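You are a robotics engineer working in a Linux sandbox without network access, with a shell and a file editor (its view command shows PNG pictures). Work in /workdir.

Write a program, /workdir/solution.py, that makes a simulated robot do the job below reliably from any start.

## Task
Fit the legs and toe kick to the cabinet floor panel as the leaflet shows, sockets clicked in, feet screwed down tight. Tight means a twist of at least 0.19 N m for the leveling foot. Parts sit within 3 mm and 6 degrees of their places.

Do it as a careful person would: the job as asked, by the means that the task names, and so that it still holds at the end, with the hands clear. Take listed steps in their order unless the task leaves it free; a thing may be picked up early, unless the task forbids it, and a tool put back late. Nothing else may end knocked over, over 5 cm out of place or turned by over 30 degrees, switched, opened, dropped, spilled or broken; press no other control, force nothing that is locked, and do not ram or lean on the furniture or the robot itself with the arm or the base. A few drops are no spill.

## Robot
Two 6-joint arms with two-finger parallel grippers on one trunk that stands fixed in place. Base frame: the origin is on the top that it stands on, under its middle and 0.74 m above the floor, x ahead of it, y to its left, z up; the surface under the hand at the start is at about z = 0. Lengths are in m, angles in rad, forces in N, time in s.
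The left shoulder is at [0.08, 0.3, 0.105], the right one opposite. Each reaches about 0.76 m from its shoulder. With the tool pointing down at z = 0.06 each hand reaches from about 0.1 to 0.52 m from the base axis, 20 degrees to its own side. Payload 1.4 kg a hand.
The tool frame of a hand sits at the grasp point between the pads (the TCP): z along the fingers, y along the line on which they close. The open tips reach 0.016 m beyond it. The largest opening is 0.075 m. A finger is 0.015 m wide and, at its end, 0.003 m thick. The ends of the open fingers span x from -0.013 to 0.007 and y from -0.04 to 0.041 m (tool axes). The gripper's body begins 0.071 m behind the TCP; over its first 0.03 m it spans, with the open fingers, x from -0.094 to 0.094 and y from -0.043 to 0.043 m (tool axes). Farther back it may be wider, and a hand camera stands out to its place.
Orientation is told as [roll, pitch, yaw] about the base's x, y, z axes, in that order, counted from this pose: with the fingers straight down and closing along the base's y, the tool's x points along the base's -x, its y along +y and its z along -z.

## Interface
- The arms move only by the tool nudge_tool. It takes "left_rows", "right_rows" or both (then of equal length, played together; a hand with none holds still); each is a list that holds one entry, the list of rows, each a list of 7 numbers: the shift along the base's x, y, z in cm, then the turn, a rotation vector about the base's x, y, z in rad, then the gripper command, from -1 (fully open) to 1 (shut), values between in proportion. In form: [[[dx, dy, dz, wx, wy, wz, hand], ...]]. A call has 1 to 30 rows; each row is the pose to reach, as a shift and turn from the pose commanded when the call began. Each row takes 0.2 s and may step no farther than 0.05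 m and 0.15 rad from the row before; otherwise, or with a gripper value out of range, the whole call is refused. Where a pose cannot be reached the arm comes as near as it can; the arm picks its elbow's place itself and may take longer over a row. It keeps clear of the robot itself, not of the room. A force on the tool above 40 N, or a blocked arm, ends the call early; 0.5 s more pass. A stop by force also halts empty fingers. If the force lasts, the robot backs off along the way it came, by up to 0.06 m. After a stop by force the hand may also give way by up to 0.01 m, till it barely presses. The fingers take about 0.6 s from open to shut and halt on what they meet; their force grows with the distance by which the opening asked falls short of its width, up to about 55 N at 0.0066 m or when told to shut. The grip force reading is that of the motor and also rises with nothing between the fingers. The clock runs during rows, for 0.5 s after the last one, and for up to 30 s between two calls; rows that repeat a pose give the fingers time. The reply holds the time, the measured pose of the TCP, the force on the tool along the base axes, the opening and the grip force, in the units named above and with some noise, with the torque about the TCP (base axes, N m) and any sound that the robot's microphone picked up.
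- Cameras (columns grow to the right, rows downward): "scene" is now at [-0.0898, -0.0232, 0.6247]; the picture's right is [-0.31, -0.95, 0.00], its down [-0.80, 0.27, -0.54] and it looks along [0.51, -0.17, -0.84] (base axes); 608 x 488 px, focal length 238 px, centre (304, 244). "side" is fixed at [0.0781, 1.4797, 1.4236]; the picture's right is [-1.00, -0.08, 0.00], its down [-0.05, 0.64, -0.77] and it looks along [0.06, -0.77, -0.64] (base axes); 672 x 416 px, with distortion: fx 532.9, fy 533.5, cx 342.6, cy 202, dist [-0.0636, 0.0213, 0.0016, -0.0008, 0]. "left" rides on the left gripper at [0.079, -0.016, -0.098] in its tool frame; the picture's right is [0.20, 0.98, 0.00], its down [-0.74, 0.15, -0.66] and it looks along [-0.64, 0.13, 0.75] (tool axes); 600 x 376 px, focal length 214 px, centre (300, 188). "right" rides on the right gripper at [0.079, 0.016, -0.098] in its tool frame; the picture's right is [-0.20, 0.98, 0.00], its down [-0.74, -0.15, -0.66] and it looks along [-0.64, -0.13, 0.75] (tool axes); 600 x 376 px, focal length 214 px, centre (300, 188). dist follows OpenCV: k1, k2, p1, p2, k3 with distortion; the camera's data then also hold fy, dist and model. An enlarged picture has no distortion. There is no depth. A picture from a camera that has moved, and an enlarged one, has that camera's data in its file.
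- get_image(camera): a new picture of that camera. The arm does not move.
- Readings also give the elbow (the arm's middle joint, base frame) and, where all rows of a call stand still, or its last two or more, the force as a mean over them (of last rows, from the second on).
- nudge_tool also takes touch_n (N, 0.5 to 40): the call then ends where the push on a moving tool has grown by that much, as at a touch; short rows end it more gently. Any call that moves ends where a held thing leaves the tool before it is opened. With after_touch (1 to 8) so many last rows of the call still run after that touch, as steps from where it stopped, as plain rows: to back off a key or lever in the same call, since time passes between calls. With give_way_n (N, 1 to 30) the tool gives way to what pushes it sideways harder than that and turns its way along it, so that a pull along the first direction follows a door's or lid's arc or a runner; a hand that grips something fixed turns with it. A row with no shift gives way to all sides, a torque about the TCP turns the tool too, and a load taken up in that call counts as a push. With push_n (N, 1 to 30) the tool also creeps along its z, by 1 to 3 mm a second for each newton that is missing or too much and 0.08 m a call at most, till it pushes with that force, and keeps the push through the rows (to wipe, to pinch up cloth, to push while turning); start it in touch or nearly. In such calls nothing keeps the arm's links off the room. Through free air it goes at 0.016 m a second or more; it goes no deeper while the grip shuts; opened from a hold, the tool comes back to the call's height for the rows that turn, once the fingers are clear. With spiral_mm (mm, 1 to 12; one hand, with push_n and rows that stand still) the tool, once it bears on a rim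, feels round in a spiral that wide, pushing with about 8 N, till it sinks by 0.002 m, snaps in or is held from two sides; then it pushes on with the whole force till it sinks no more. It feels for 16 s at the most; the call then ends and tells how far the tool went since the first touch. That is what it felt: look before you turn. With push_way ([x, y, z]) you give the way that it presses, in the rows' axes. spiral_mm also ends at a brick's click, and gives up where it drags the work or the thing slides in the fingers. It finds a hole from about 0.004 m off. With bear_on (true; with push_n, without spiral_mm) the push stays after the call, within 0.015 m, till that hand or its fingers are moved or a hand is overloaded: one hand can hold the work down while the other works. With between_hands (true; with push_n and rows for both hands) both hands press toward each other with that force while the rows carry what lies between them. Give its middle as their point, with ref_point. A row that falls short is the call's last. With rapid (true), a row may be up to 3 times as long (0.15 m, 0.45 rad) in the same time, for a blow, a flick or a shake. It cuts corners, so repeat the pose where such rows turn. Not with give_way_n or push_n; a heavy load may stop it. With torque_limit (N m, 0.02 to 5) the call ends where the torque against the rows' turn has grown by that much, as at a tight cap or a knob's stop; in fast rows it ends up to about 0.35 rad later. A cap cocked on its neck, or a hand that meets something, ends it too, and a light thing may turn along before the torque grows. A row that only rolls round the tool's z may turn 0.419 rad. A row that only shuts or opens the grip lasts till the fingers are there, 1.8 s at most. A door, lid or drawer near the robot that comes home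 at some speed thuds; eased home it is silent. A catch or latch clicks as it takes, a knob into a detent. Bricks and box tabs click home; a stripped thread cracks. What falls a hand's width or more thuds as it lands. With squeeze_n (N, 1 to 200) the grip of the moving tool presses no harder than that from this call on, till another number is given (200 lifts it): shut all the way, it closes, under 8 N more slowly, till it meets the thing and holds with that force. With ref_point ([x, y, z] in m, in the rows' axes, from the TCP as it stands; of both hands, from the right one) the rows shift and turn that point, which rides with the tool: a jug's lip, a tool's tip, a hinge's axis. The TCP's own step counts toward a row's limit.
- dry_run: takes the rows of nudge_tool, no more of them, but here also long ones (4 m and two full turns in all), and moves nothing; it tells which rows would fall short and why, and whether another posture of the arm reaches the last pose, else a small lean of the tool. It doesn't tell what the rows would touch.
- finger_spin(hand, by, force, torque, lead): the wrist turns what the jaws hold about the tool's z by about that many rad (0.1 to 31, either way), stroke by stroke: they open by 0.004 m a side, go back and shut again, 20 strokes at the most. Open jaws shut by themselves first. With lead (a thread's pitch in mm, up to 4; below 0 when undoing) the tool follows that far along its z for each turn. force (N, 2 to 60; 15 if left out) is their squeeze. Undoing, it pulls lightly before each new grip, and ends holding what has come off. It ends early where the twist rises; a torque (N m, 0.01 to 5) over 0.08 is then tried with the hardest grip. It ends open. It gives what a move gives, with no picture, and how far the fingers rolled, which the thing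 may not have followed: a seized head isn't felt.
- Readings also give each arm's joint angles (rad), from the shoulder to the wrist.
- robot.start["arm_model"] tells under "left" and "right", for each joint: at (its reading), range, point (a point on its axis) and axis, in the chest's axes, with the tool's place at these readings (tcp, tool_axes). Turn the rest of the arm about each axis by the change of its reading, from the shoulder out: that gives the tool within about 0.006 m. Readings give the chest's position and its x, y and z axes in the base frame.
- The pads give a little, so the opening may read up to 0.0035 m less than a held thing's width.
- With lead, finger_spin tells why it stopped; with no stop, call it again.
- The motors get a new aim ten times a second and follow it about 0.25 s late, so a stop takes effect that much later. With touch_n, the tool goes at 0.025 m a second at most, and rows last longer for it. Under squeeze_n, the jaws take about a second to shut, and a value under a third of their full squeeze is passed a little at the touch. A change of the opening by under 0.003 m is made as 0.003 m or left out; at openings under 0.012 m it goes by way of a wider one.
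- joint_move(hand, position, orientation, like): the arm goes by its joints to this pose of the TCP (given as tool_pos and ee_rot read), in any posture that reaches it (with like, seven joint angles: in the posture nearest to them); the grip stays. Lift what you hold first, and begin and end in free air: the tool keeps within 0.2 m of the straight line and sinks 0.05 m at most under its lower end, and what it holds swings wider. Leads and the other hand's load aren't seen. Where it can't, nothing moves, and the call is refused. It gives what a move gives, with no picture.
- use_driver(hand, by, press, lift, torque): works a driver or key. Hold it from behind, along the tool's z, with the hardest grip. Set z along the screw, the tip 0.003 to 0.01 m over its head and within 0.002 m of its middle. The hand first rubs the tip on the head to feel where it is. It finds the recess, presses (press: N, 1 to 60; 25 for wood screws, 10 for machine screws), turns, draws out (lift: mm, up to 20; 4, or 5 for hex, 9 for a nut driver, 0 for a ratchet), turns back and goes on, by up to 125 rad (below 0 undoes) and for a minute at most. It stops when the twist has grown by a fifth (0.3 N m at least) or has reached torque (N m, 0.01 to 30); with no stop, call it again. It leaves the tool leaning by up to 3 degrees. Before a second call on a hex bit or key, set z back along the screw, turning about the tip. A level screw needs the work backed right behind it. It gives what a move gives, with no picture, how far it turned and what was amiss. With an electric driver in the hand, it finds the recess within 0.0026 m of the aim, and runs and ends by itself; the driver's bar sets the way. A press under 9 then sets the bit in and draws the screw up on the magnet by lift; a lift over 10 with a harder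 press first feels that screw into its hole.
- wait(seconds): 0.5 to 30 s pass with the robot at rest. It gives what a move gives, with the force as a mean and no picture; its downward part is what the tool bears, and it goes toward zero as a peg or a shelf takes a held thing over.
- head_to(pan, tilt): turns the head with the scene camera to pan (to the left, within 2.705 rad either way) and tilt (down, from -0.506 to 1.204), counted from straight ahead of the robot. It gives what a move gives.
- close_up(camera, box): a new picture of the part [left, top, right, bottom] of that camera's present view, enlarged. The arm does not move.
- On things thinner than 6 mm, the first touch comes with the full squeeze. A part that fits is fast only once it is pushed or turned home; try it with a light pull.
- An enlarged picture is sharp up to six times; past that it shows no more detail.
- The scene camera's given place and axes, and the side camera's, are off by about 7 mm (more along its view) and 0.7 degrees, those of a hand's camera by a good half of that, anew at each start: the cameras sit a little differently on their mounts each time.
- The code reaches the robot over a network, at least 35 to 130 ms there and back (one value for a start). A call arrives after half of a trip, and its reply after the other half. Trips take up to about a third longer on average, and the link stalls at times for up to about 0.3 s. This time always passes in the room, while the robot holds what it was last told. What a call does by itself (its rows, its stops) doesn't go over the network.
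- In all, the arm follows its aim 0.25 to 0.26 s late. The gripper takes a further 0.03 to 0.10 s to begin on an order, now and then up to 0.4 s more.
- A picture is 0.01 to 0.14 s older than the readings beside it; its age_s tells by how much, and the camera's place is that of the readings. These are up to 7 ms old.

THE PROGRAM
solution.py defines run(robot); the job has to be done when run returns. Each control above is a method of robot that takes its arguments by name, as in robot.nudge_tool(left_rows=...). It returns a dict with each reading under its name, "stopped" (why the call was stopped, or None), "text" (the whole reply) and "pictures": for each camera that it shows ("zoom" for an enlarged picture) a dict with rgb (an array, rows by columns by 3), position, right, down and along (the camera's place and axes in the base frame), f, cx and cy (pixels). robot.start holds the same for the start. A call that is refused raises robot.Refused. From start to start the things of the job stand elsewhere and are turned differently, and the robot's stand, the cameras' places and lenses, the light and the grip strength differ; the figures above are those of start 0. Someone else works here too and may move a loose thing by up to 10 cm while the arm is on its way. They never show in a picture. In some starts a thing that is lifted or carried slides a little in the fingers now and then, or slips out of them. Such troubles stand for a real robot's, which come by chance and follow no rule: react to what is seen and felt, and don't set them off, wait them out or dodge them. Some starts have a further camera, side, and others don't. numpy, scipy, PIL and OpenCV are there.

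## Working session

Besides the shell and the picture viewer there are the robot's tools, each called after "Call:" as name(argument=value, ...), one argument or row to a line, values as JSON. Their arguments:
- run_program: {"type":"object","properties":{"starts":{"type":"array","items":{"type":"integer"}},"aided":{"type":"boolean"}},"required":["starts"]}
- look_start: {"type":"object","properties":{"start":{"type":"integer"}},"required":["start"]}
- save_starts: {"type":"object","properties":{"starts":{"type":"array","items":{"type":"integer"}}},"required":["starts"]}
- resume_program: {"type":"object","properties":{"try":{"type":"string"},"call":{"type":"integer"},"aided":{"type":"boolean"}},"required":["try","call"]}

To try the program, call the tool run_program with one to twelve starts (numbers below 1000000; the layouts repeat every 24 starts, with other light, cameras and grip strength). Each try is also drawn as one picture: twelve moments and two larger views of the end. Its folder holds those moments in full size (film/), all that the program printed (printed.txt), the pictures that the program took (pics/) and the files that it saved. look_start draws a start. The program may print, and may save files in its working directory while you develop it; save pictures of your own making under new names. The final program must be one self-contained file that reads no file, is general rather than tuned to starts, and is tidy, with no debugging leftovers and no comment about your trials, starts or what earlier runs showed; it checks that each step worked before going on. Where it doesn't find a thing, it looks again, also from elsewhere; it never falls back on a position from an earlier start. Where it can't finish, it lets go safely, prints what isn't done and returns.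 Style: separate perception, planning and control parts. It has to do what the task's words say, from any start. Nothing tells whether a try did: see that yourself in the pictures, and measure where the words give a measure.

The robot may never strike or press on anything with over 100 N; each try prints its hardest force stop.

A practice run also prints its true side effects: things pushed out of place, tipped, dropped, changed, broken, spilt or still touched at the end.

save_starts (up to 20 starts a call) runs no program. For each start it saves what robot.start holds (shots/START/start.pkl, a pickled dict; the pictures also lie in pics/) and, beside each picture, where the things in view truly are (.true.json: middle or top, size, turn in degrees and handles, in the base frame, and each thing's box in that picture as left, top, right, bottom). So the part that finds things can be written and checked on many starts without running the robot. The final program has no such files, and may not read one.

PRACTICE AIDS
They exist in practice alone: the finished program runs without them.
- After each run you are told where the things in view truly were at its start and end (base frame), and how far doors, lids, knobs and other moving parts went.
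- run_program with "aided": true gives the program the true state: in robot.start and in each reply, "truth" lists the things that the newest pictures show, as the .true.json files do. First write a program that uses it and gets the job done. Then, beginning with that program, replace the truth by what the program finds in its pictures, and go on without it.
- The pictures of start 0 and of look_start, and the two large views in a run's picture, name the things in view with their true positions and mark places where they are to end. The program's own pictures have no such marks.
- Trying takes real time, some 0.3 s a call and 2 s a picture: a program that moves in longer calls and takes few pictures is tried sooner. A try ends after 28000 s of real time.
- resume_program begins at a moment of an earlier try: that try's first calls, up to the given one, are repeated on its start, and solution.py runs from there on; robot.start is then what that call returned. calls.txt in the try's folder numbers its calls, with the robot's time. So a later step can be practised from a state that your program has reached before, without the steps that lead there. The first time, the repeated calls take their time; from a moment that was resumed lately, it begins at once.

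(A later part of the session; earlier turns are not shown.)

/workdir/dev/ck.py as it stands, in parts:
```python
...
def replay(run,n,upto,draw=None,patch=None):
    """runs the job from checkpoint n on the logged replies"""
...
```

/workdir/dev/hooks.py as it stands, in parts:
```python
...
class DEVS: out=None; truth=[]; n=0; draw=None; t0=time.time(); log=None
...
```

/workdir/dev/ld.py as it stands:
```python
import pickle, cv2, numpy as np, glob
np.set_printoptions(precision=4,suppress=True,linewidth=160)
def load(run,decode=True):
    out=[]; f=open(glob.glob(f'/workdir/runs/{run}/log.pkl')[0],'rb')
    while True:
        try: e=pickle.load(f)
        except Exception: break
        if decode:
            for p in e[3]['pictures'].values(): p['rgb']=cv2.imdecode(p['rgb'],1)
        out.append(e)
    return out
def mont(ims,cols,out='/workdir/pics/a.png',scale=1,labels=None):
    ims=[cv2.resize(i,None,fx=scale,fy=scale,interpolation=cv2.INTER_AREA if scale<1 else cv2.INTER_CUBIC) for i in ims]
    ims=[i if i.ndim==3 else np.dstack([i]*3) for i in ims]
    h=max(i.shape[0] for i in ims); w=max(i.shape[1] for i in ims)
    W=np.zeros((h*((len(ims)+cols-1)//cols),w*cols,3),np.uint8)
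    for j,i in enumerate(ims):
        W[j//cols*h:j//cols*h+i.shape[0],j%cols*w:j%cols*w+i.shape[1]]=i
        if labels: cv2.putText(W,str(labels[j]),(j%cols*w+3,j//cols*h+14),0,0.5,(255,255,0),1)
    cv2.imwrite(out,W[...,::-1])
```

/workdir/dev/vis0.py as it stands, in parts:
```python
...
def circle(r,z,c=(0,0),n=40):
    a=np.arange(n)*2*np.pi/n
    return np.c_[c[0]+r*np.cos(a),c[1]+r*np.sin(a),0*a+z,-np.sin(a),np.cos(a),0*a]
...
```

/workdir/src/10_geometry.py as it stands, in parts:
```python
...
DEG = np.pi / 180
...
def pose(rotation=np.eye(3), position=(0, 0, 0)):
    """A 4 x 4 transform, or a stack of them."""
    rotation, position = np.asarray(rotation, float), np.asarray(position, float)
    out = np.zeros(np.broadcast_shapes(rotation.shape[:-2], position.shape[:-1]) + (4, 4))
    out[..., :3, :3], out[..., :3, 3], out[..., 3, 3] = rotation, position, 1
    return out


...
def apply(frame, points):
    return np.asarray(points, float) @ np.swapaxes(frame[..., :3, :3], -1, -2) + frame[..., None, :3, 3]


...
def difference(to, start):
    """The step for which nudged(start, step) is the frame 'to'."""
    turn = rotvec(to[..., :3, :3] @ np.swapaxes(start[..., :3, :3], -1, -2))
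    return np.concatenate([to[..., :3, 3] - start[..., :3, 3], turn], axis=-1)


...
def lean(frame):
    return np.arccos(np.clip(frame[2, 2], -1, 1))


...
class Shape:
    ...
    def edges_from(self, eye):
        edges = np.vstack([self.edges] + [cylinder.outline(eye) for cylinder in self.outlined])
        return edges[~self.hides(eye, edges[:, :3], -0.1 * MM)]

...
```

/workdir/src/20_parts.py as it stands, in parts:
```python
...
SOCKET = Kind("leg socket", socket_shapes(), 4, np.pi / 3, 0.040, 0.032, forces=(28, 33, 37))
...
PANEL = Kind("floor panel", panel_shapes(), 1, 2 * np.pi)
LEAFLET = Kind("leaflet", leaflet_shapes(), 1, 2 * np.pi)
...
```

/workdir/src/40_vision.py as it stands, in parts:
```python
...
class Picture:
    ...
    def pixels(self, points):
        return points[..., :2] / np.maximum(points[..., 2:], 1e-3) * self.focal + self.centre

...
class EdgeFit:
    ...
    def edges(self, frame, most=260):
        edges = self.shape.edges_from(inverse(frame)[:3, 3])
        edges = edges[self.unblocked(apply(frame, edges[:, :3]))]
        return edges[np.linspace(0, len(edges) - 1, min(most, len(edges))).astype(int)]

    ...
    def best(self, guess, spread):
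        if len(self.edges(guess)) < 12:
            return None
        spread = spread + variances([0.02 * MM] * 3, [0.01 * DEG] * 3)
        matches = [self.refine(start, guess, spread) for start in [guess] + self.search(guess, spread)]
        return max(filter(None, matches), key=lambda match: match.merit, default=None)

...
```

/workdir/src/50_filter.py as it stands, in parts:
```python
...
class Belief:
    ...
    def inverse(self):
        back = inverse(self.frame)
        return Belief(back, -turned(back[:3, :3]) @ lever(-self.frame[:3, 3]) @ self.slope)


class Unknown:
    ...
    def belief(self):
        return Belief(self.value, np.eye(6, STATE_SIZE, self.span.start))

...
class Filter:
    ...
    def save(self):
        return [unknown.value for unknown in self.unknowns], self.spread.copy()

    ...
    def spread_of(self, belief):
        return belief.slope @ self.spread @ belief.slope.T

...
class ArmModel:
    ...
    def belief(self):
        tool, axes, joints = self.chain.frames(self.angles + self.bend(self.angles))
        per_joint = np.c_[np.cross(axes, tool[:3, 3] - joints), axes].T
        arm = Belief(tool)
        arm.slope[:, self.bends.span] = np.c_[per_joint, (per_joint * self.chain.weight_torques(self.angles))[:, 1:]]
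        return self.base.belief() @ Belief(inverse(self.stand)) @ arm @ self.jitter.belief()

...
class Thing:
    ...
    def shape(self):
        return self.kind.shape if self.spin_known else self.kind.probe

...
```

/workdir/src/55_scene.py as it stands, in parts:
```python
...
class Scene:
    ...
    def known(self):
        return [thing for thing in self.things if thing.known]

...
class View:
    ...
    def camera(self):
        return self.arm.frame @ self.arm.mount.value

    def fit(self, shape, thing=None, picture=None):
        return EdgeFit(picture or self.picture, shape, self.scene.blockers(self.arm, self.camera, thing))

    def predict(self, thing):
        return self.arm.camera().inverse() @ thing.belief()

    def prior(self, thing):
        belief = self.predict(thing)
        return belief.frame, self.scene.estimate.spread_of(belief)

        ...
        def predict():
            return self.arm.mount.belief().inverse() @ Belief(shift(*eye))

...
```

View /workdir/pics/a.png

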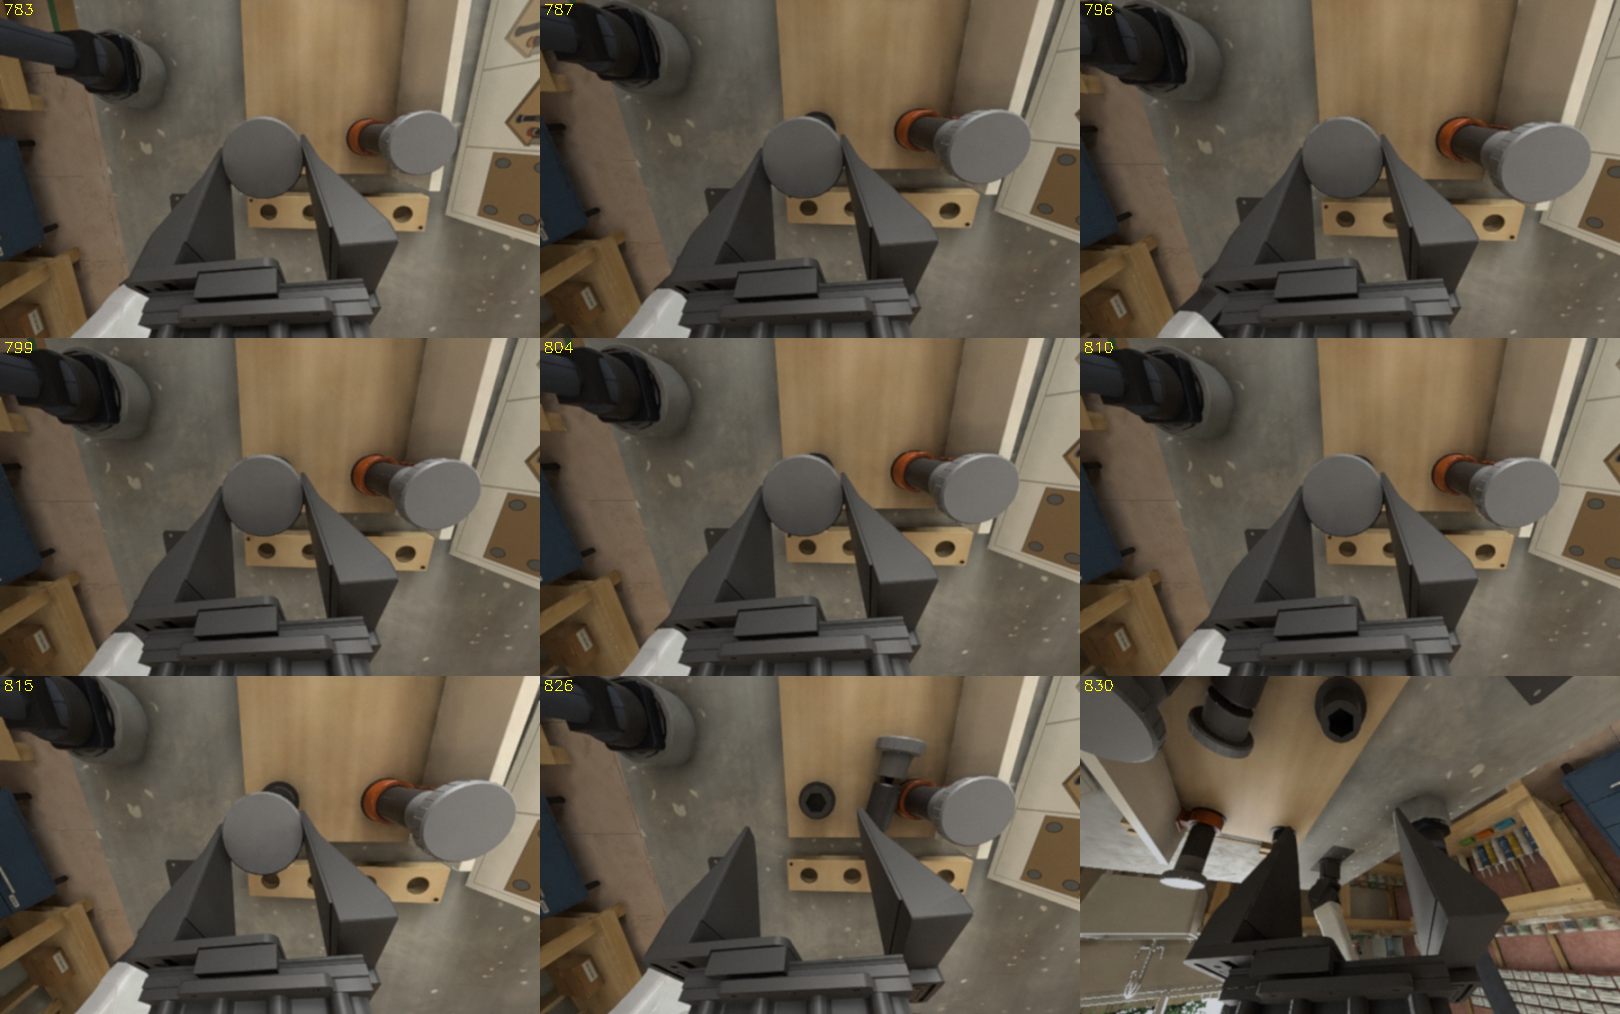

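```bash
cd /workdir/dev; ls ../runs/071_start1091/*.pkl | tr '\n' ' ' | sed 's#../runs/071_start1091/##g'; cat > x.py <<'F'
from ck import *
import ck as C, io
ims=[]; done=set()
def draw(tag,view,thing,m,extra):
    if DEVS.n in (787,796,826) and DEVS.n not in done:
        done.add(DEVS.n); sc=view.scene
        im=cv2.resize((255*(view.picture.rgb/255)**.6).astype(np.uint8),None,fx=3,fy=3,interpolation=cv2.INTER_CUBIC)
        for t in sc.known():
            if t.kind is LEAFLET: continue
            fr=view.predict(t).frame; fit=view.fit(t.shape,t); e=fit.edges(fr,10**4)
            if t.kind is SOCKET and DEVS.n==826: e=t.shape.edges_from(inverse(fr)[:3,3])
            if t.kind is PANEL:
                a=len(t.shape.edges_from(inverse(fr)[:3,3])); mm=fit.best(*view.prior(t)); print('PANEL',DEVS.n,len(e),a,mm and (mm.quality,mm.surprise,1e3*difference(view.camera@mm.frame,t.frame)),file=sys.stderr)
            if t.held: print('HELD',DEVS.n,1e3*t.pose.value[:3,3],lean(t.frame)/DEG,np.sqrt(np.diag(sc.estimate.spread_of(sc.panel.belief().inverse()@t.belief())))*1e3,file=sys.stderr)
            for p in view.picture.pixels(apply(fr,e[:,:3])): cv2.circle(im,tuple(np.round(((p+.5)*3-.5)*16).astype(int)),20,(0,255,0),-1,cv2.LINE_AA,4)
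        ims.append(im[250:750,650:1750])
so=sys.stdout; sys.stdout=io.StringIO()
np.set_printoptions(precision=2,suppress=True)
job=replay('071_start1091',761,827,draw)
sys.stdout=so
Image.fromarray(np.vstack(ims)).save('/workdir/pics/a.png')
F
sed -i '1a from PIL import Image' x.py; N=$(ls ../runs/071_start1091/ck_7*.pkl | sed 's/.*ck_//; s/.pkl//' | sort -n | tail -1); sed -i "s/,761,/,$N,/" x.py; python x.py
```

```text
ck_0.pkl ck_128.pkl ck_167.pkl ck_198.pkl ck_20.pkl ck_228.pkl ck_233.pkl ck_278.pkl ck_305.pkl ck_332.pkl ck_361.pkl ck_387.pkl ck_444.pkl ck_54.pkl ck_550.pkl ck_61.pkl ck_645.pkl ck_761.pkl ck_835.pkl ck_842.pkl ck_849.pkl ck_856.pkl ck_863.pkl ck_870.pkl ck_877.pkl ck_88.pkl ck_884.pkl ck_891.pkl ck_896.pkl log.pkl PANEL 787 58 564 (np.float64(0.7956355043812618), np.float64(0.4689376961040138), array([ 0.18, -0.17, -0.07, -0.39, -0.32,  0.85]))
HELD 787 [-31.82  -0.2   67.24] 0.931369251768831 [ 1.    1.52  1.15 25.04 18.11 26.4 ]
PANEL 796 51 564 (np.float64(0.807618664553518), np.float64(2.218628057331428), array([-0.2 , -0.86,  0.02, -1.14,  0.15, -0.19]))
PANEL 826 89 564 (np.float64(0.8591777801217568), np.float64(7.01381804765475), array([ 0.9 , -1.75, -0.28, -3.4 , -1.36, -0.84]))
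```

View /workdir/pics/a.png

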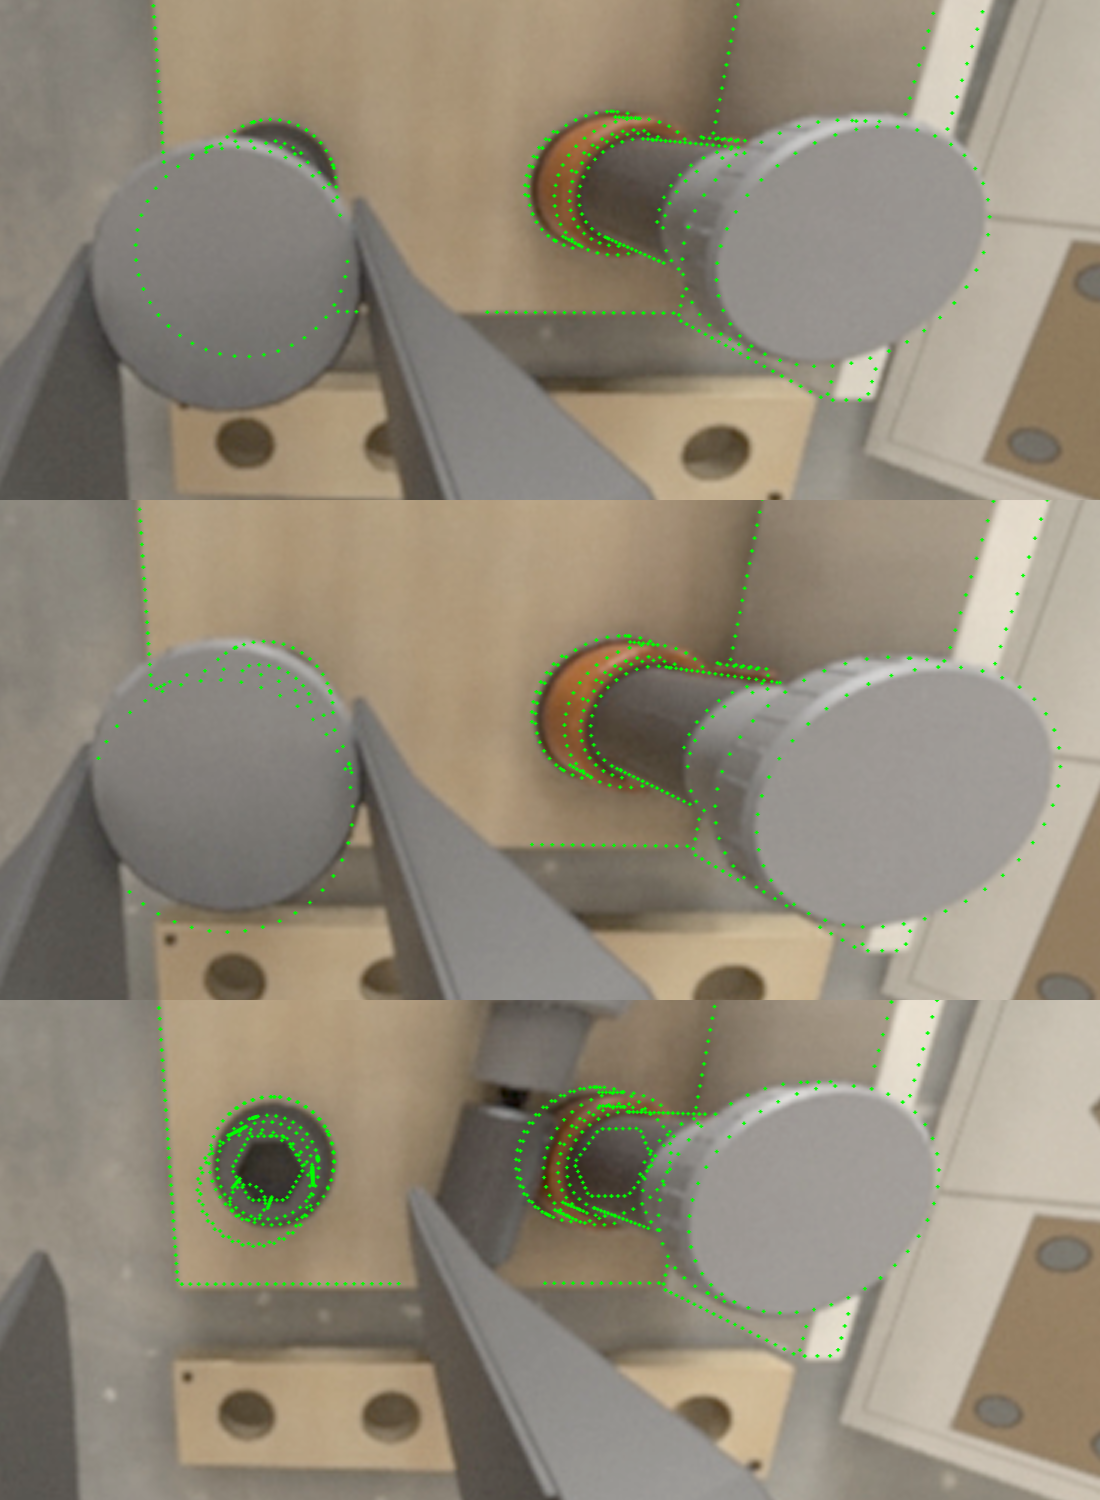

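```bash
cd /workdir; ls; wc -l src/*; cat build.sh; diff -rq src src_bak_9
```

```text
build.sh
dev
mont.py
pics
runs
shots
show.sh
solution.py
solution_final_059.py
src
src_bak_0
src_bak_1
src_bak_2
src_bak_3
src_bak_4
src_bak_5
src_bak_6
src_bak_7
src_bak_8
src_bak_9
start0
tab.py
   225 src/10_geometry.py
   171 src/20_parts.py
    79 src/30_kinematics.py
   290 src/40_vision.py
   211 src/50_filter.py
   377 src/55_scene.py
   188 src/60_planning.py
   227 src/65_grips.py
   169 src/70_control.py
   183 src/75_joints.py
   481 src/80_job.py
  2601 total
#!/bin/bash
# ./build.sh [final]
cd /workdir
if [ "$1" = final ]; then cat src/*.py | grep -v '#DEV' > solution.py; else cat src/*.py dev/hooks.py $1 > solution.py; fi
python -c "import ast;ast.parse(open('solution.py').read())" && wc -l solution.py
```

```bash
cd /workdir; cat src/65_grips.py src/75_joints.py
```

```text
# ======================================================================================
# Planning: grips and hand-overs
# ======================================================================================

GRIP_STEP = 10 * DEG
LEANS = np.arange(-40, 41, 10) * DEG


def jaw_opening(kind):
    return min(MAX_OPENING, kind.width + (0.016 if kind is CLIP else 0.024))


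def grips_on(kind):
    """Tool poses in the part's frame, by turn about its axis and by lean, and what each costs in itself."""
    turns = np.array([-90, 90]) * DEG if kind is BOARD else np.arange(0, 2 * np.pi - 1e-6, GRIP_STEP)
    leaning = pose(rot(np.outer(LEANS, Y)) @ TOOL_DOWN) @ shift(*-PAD)
    grips = shift(z=kind.grip_height) @ spin(turns)[:, None] @ leaning
    spheres = hand_spheres(kind.width + 0.004)
    gaps = (kind.shape.distance(apply(grips, spheres[:, :3])) - spheres[:, 3]).min(axis=-1)
    if kind is CLIP:
        spheres = np.vstack([hand_spheres(opening) for opening in np.linspace(kind.width, jaw_opening(kind), 4)])
        slot = Shape(kind.shape.solids[1:])
        gaps = np.minimum(gaps, (slot.distance(apply(grips, spheres[:, :3])) - spheres[:, 3]).min(axis=-1) - 5 * MM)
    return grips, np.where(gaps > 0, (LEANS / (25 * DEG)) ** 2, np.inf)


GRIPS = {kind: grips_on(kind) for kind in KINDS if kind.width}


def pose_costs(space, tools, rise, committed=False):
    """How awkward it is to come straight down to each of these tool poses; infinite if it can't be done.

    A hand that is committed to its grip may use the reserve that was planned in.
    """
    least_slack, least_gap = (0.02, -4 * MM) if committed else (0.06, 1 * MM)
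    flat = tools.reshape(-1, 4, 4)
    postures = space.arm.postures(raised(flat, np.array([[0], [0.5], [1]]) * rise))
    slack = space.arm.chain.slack(postures).min(axis=0)
    refused = remoteness(postures[0], space.refusals)
    costs, reached = np.full(len(flat), np.inf), (slack > least_slack) & (refused > 0.08)
    if reached.any():
        gaps = space.clearances(postures[:, reached].reshape(-1, 6)).reshape(3, reached.sum(), -1).min(axis=0)
        cramped = np.sum(np.maximum(0, 1 - gaps / 0.02) ** 2, axis=1)
        strained = np.maximum(0, 1 - slack[reached] / 0.45) ** 2 + np.maximum(0, 1 - refused[reached] / 0.4)
        effort = remoteness(postures[2, reached], space.arm.angles)
        costs[reached] = np.where(gaps.min(axis=1) > least_gap, 4 * cramped + 3 * strained + 0.5 * effort, np.inf)
    return costs.reshape(tools.shape[:-2])


def is_hidden(space, tools, point):
    """For each tool pose, whether something stands between the hand's camera and the point."""
    eyes = (tools @ space.arm.mount.value)[..., None, :3, 3]
    line = (point + np.linspace(0.1, 0.8, 12)[:, None] * (eyes - point)).reshape(-1, 12, 3)
    gaps = [space.gap(shape, frame, line, np.zeros(12)) for shape, frame in space.bodies]
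    return (np.min(gaps, axis=0) < 4 * MM).reshape(tools.shape[:-2])


def grip_costs(scene, hand, thing, frame, any_turn=False):
    """The cost of each grip on a part at this pose; with any_turn, at the best of the poses that look the same."""
    kind, (grips, _) = thing.kind, GRIPS[thing.kind]
    space = Space(scene, hand, jaw_opening(kind), but=[thing], alone=True)
    costs = pose_costs(space, frame @ grips, kind.rise) + scene.random.uniform(0, scene.whim, grips.shape[:2])
    costs += ((frame @ grips)[..., 2, 1] / (10 * DEG)) ** 2  # jaws that aren't level may graze it on the way down
    if any_turn:
        stride = int(round(kind.period / (2 * np.pi) * len(grips)))
        costs = np.min([np.roll(costs, k, axis=0) for k in range(0, len(grips), stride)], axis=0)
        return costs if thing.spin_known or kind is CLIP else (costs + np.minimum(costs, 20).mean(axis=0)) / 2
    return costs + 2.5 * is_hidden(space, raised(frame @ grips, kind.rise), apply(frame, kind.shape.middle)[0])


class Carry:
    """One hand takes a part with this grip and brings it to the goal: its seat if final, else a stop on the way."""

    def __init__(self, hand, thing, grip, goal, cost, final):
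        self.hand, self.thing, self.grip, self.goal, self.cost, self.final = hand, thing, grip, goal, cost, final
        self.tools = [goal @ grip] if thing.held else [thing.frame @ grip, goal @ grip]
        self.pushes = [0] * (len(self.tools) - 1) + [thing.kind.forces[0] if final else 0]


def cheapest(plans):
    return min((plan for plan in plans if plan and np.isfinite(plan.cost)), key=lambda plan: plan.cost, default=None)


def best_grip(kind, costs):
    grips, own = GRIPS[kind]
    return grips.reshape(-1, 4, 4)[np.argmin(costs + own)], np.min(costs + own)


def plan_arrival(scene, hand, thing, grip, goals, final, cost=0.0):
    """The carry to the handiest of these goals, with any turn that leaves the part looking the same."""
    goals = np.reshape(goals, (-1, 1, 4, 4)) @ spin(np.arange(0, 2 * np.pi - 1e-6, thing.kind.period))
    space = Space(scene, hand, jaw_opening(thing.kind), but=[thing], alone=True)
    costs = pose_costs(space, goals @ grip, thing.kind.rise, committed=thing.held)
    if np.isfinite(costs).any():
        return Carry(hand, thing, grip, goals.reshape(-1, 4, 4)[costs.argmin()], cost, final)
    return None


def plan_carry(scene, hand, thing, goal, final=True):
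    if thing.held:
        return plan_arrival(scene, hand, thing, inverse(thing.pose.value), goal, final)
    costs = grip_costs(scene, hand, thing, thing.frame)
    if np.isfinite(costs).any():
        grip, cost = best_grip(thing.kind, costs + grip_costs(scene, hand, thing, goal, any_turn=True))
        return cheapest([plan_arrival(scene, hand, thing, grip, goal, final, cost)])
    return None


def free_spots(scene, thing, hands):
    """Places on the table or the panel where a part can stand clear of all else, the handiest first."""
    spots = np.array(list(itertools.product(np.arange(0.1, 0.5, 0.02), np.arange(-0.5, 0.5, 0.02), [0.0])))
    on_panel = apply(inverse(scene.panel.frame), spots)
    over = np.all(abs(on_panel[:, :2]) < (0.12 - 0.03, 0.19 - 0.03), axis=1)
    over &= length(on_panel[:, None, :2] - HOLES).min(axis=1) > 0.055
    spots[over, 2] = PANEL_TOP
    bodies = scene.bodies(but=[thing]) + [(MAST, pose())] + [(ARM_BASE, arm.base.value) for arm in scene.arms.values()]
    room = np.min([np.where(over & (shape is PANEL.shape), 1.0, shape.distance(apply(inverse(frame), spots + 0.01 * Z)))
                   for shape, frame in bodies], axis=0)
    room *= over | scene.is_table(spots)
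    reach = np.max([length(spots[:, :2] - scene.arms[hand].chain.base) for hand in hands], axis=0)
    order = np.argsort(np.maximum(reach, 0.3) - np.minimum(room, 0.09))
    return apart([shift(*spot) for spot in spots[order][room[order] > 0.055][:150]], 0.035)


def plan_hand_over(scene, thing, goal):
    """A carry to a stop from which a hand, most often the other one, can take the part on to the goal."""
    own = GRIPS[thing.kind][1]
    takes = {hand: grip_costs(scene, hand, thing, thing.frame) for hand in HANDS}
    gives = {hand: grip_costs(scene, hand, thing, goal, any_turn=True) + own for hand in HANDS}
    options = []
    for first, second in itertools.product(HANDS, HANDS):
        if np.isinf(takes[first]).all() or np.isinf(gives[second]).all():
            continue
        for spot in free_spots(scene, thing, (first, second))[:4]:
            puts, retakes = (grip_costs(scene, hand, thing, spot) for hand in (first, second))
            for k in range(len(own)):
                onward = (np.roll(retakes, -k, axis=0) + gives[second]).min()
                stop = spot @ spin(2 * np.pi * k / len(own))
                grip, cost = best_grip(thing.kind, takes[first] + np.roll(puts, -k, axis=0))
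                both = 3 + max(cost, onward) + 0.3 * min(cost, onward)
                options.append(Carry(first, thing, grip, stop, both, final=False))
    return cheapest(options)


class Drag:
    """Shut fingers reach into a clip's ring with this grip, and slide it along the run to where it has more room."""

    OPENING = 0.012

    def __init__(self, hand, thing, grip, run, cost):
        self.hand, self.thing, self.grip, self.run, self.cost = hand, thing, grip, run, cost
        self.tools, self.pushes = [thing.frame @ grip, shift(*run) @ thing.frame @ grip], [0, 0]


def plan_drag(scene, clip):
    tips = pose(rot(np.outer(LEANS[abs(LEANS) < 25 * DEG], Y)) @ TOOL_DOWN) @ shift(z=-FINGER_TIP)
    inside = shift(*apply(clip.frame, 0.011 * Z)[0])
    tools = (inside @ spin(np.arange(0, 360, 20) * DEG)[:, None] @ tips).reshape(-1, 4, 4)
    skin, others, options = apply(clip.frame, clip.shape.skin()), scene.bodies(but=[clip]), []
    for hand, run in itertools.product(HANDS, ring(0.045, 0, 12)):
        swept = skin + np.linspace(0, 1, 5)[:, None, None] * run
        gaps = np.array([shape.distance(apply(inverse(frame), swept)).min(axis=1) for shape, frame in others])
        if np.all(gaps > np.minimum(gaps[:, :1], 0.01 / (1 + scene.whim)) - 1 * MM):
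            space = Space(scene, hand, Drag.OPENING, but=[clip], alone=True)
            costs = sum(pose_costs(space, shift(*at) @ tools, CLIP.rise) for at in (0 * run, run))
            costs += 3 * (1 - abs(tools[:, 2, 2])) / 0.06 + 10 * np.sum(np.maximum(0, 1 - gaps[:, -1] / 0.06) ** 2)
            options.append(Drag(hand, clip, inverse(clip.frame) @ tools[costs.argmin()], run, costs.min()))
    return cheapest(options)


def is_hemmed_in(scene, thing):
    """Whether a part is too awkward to take as it lies.  Each drag that didn't help makes do with more."""
    costs = [best_grip(thing.kind, grip_costs(scene, hand, thing, thing.frame))[1] for hand in HANDS]
    return min(costs) > (7 if lean(thing.frame) < 10 * DEG else 4) + scene.whim + scene.drags ** 2


def plan_fitting(scene, things, goal):
    """The best first carry, or drag, for bringing one of these parts to the goal."""
    if scene.drags < 8 and all(thing.kind is CLIP and is_hemmed_in(scene, thing) for thing in things):
        drag = cheapest(plan_drag(scene, thing) for thing in things)
        if drag:
            return drag
    direct = cheapest(plan_carry(scene, hand, thing, goal) for hand in HANDS for thing in things)
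    if direct and direct.cost < 11:
        return direct
    nearest = sorted(things, key=lambda thing: length(thing.frame[:3, 3] - goal[:3, 3]))
    hand_overs = filter(None, (plan_hand_over(scene, thing, goal) for thing in nearest if thing.kind is not BOARD))
    return cheapest([direct, next(hand_overs, None)])


def standing(frame, floor):
    return shift(*frame[:2, 3], floor) @ spin(heading(frame))


def plan_putting_down(scene, hand, thing):
    """A carry that takes a held part, gripped as it is, to a free spot; or the board back to its stands."""
    if thing.kind is BOARD:
        stops = [standing(frame, FIXTURE_FLOOR) for shape, frame in scene.empty_stands if shape is STANDS[BOARD]]
    else:
        turns = spin(np.arange(0, thing.kind.period, 20 * DEG))
        stops = [spot @ turns for spot in free_spots(scene, thing, [hand])[:12]]
    return plan_arrival(scene, hand, thing, inverse(thing.pose.value), stops, final=False)


class Strokes:
    """A hand screws a foot down by turning through these grips, again and again."""

    def __init__(self, hand, foot, grips, cost):
        self.hand, self.grip, self.sweep, self.cost = hand, grips[0], (len(grips) - 1) * GRIP_STEP, cost
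        self.tools, self.pushes = foot @ grips[[0, len(grips) // 2, -1]], [0, 0, 0]


def plan_strokes(scene, foot):
    grips, own = GRIPS[FOOT]
    frame, options = foot.frame @ shift(z=-THREAD_LENGTH), []
    for hand in HANDS:
        space = Space(scene, hand, MAX_OPENING, but=[foot], alone=True)
        costs = pose_costs(space, frame @ grips, THREAD_LENGTH + 0.02) + own
        for first, leaning in np.argwhere(np.isfinite(costs)):
            turns = (first - np.arange(len(grips))) % len(grips)
            turns = turns[:np.isinf(costs[turns, leaning]).argmax()]
            for count in range(4, len(turns) + 1):
                cost = np.sum(0.3 * costs[turns[:count], leaning] / count) + 60 / count
                options.append(Strokes(hand, frame, grips[turns[:count], leaning], cost))
    return cheapest(options)


# ======================================================================================
# Control: making the joints
# ======================================================================================

JOLT = variances(0.3 * MM, 0.3 * MM, 0, 0, 0, 0.1 * DEG)


class Joint:
    """Puts the part that an arm holds over a seat into it."""

    BEATS = np.arange(24)
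    SWELL = np.r_[np.linspace(0.2, 1, 20), 0.8, 0.4, 0, 0]
    CIRCLING = np.c_[np.cos(1.05 * BEATS), np.sin(1.05 * BEATS), 0 * BEATS]
    STIR = 2.6 * SWELL[:, None] * CIRCLING
    WAG = 2.5 * DEG * np.outer(SWELL * np.sin(0.65 * BEATS), Z)
    ROCK = 2.5 * DEG * SWELL[::-1, None] * CIRCLING

    def __init__(self, arm, seat, turn, look=lambda: None):
        self.arm, self.part, self.seat, self.turn, self.look = arm, arm.load, seat, turn, look

    @property
    def home(self):
        return self.arm.scene.panel.frame @ self.seat.on_panel @ self.turn

    @property
    def height(self):
        return self.part.frame[2, 3] - self.home[2, 3]

    @property
    def offset(self):
        return (self.part.frame[:3, 3] - self.home[:3, 3]) * (1, 1, 0)

    @property
    def sunk(self):
        note("   at", 1e3 * difference(self.part.frame, raised(self.home, self.seat.depth)))  #DEV
        return self.seat.depth - self.height

    def tool(self, height, offset=np.zeros(3), turn=np.zeros(3)):
        """The tool's poses with the part so high over its place, and shifted and turned."""
        steps = np.broadcast_arrays(offset + np.multiply.outer(height, Z), turn)
        return nudged(self.home, np.concatenate(steps, axis=-1)) @ inverse(self.part.pose.value)

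    def rehearse(self):
        """Makes the downward stroke just short of the rim till the arm hits its mark, and looks from there."""
        for _ in range(3):
            miss = self.arm.descend(self.tool(self.seat.depth + 6 * MM))
            if length(miss[:2]) < 1.1 * MM and abs(miss[2]) < 1.5 * MM:
                break
        self.look()

    def stir(self, offset, force, width=1.0):
        self.arm.send(self.arm.pushing(self.tool(self.height - 1 * MM, offset, self.WAG), force, width * self.STIR))
        self.arm.scene.panel.loosen(4 * JOLT)

    def enter(self, attempt):
        """Sets the part on the opening and, unless it sinks in at once, stirs it about there under a light push.

        Each attempt aims a little elsewhere and stirs wider.
        """
        arm, aside = self.arm, attempt * 0.35 * MM * spin(2.4 * attempt)[:3, 0]
        arm.descend(self.tool(self.seat.depth - self.seat.lead_in, aside), self.seat.lead_in + 0.02, free=False)
        arm.scene.panel.loosen(JOLT)
        if self.sunk < 4.8 * MM:
            heights = self.height - np.array([0, 1, 2, 2]) * MM
            arm.send(arm.pushing(self.tool(heights, self.offset), np.array([3, 5, 5, 5])))
        if self.sunk < 3.8 * MM:
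            self.stir(aside, 5.0, 1 + 0.25 * attempt)
        return self.sunk > 2.4 * MM

    def line_up(self):
        """The clips leave the board free along its length: it is eased up and down till it is right there too."""
        for _ in range(4):
            self.look()
            note("   lined up", 1e3 * difference(self.part.frame, self.home), true_board())  #DEV
            if abs(self.offset @ self.home[:3, 1]) < 0.8 * MM or self.height > 6 * MM:
                return
            self.arm.descend(self.tool(3 * MM), 0.010)
            self.arm.lower(self.tool(0.0))

    def press(self, force):
        arm = self.arm
        arm.heard = ""
        with contextlib.suppress(Stopped):
            arm.lower(self.tool(0.0))
            arm.send(arm.pushing(self.tool(np.zeros(8)), force * np.array([2, 4, 6, 7, 8, 8, 8, 8]) / 8))
            note("   true", true_near(self.part.kind, self.home[:3, 3]))  #DEV
            if "snap" in arm.heard:  # it may have clicked in askew, so it is rocked flat
                arm.send(arm.pushing(self.tool(0.0, turn=self.ROCK), 0.8 * force))
            note("   true", true_near(self.part.kind, self.home[:3, 3]))  #DEV
            arm.send(arm.pushing(self.tool(np.zeros(3)), force * np.array([3, 2, 1]) / 4))
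        arm.send(arm.postures(self.tool(np.zeros(2), self.offset)))
        note("   pushed", force, 1e3 * difference(self.part.frame, self.home), arm.heard)  #DEV

    def push_home(self):
        """Pushes the part ever harder, as long as it is in its opening.  Returns whether it went home."""
        for force in self.part.kind.forces:
            self.press(force)
            if "snap" in self.arm.heard if self.seat.clicks else self.height < 3.5 * MM:
                return True
            self.look()
            if length(self.offset * self.seat.guided) > 3 * MM or self.sunk < 2 * MM:
                break
            if self.height < 1.3 * MM and lean(self.part.frame) < 3 * DEG:
                return True
            self.stir(np.zeros(3), 6.0)
        return False

    def make(self):
        for attempt in range(5):
            self.rehearse()
            if self.enter(attempt) and self.push_home():
                return self.line_up() if self.part.kind is BOARD else None
            self.arm.rise(self.sunk + 0.012)
            if self.arm.adrift:
                self.arm.anchor()
            self.look()
        raise DeadEnd(f"the {self.part.kind.name} doesn't go in")


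class Thread:
    """Screws a foot down its stud stroke by stroke, in short steps near the end, till the wrist feels it tight."""

    TIGHT = 0.28
    GAP = 0.072

    def __init__(self, arm, foot, strokes):
        self.arm, self.foot, self.grip, self.sweep = arm, foot, strokes.grip, strokes.sweep
        self.running, self.strained = [0.12], 0.0

    @property
    def height(self):
        return self.foot.pose.value[2, 3] - (FLANGE_TOP + POST_SHOULDER)

    def tools(self, angles):
        """The tool's poses so far into a stroke."""
        upright = pose(self.arm.scene.panel.frame[:3, :3], self.foot.frame[:3, 3])
        return upright @ spin(-angles) @ self.grip

    def turn(self, start, end):
        """Turns the gripped foot on, and returns by how much the twist exceeds that of a running thread."""
        angles = np.linspace(start, end, 1 + int(np.ceil((end - start) / 0.13)))[1:]
        self.arm.send(self.arm.pushing(raised(self.tools(angles), -angles * THREAD_PITCH / (2 * np.pi)), 2.0))
        excess = self.arm.twist - np.median(self.running)
        if excess < 0.1:
            self.running.append(self.arm.twist)
        self.strained = self.strained + end - start if excess > 0.7 * self.TIGHT else 0.0
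        note("   turned", round(end, 2), "h %.1f" % (1e3 * self.height), self.arm.twist, round(excess, 2), self.arm.heard)  #DEV
        return excess

    def stroke(self):
        """Returns the angle that the foot was turned by, and whether it is tight."""
        far = self.height - self.sweep * THREAD_PITCH / (2 * np.pi) > 1.5 * MM
        angle, step = 0.0, self.sweep if far else 0.2
        while angle < self.sweep - 1e-6:
            start, angle = angle, min(self.sweep, angle + step)
            needed = self.TIGHT if self.strained else 1.3 * self.TIGHT  # one reading alone may be noise
            excess = self.turn(start, angle)
            if excess > needed or self.strained > 0.5:
                return angle, True
            step = float(np.clip(self.TIGHT + 0.03 - excess, 0.06, 0.2))
        return angle, False

    def tighten(self):
        arm = self.arm
        for _ in range(int(45 / self.sweep)):
            arm.set_grip(1.0)
            if not arm.holds(FOOT):
                raise Setback("the fingers missed the foot")
            angle, tight = self.stroke()
            arm.send(arm.postures(self.tools(np.array([angle] * 2))), grip_command(self.GAP))
            self.foot.pose.value = raised(self.foot.pose.value, -angle * THREAD_PITCH / (2 * np.pi))
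            self.foot.loosen(variances(0.2 * MM, 0.2 * MM, 0.7 * MM, 0, 0, 0))
            arm.scene.panel.loosen(JOLT)
            arm.send(arm.spaced(arm.postures(self.tools(np.linspace(angle, 0, 9))), 0.035))
            arm.look().track_all()
            note("   foot", tight, 1e3 * self.height)  #DEV
            if tight and self.height < 3 * MM:
                return
            if tight:
                raise Setback("the foot jams before it is down")
        raise Setback("the foot doesn't get tight")
```

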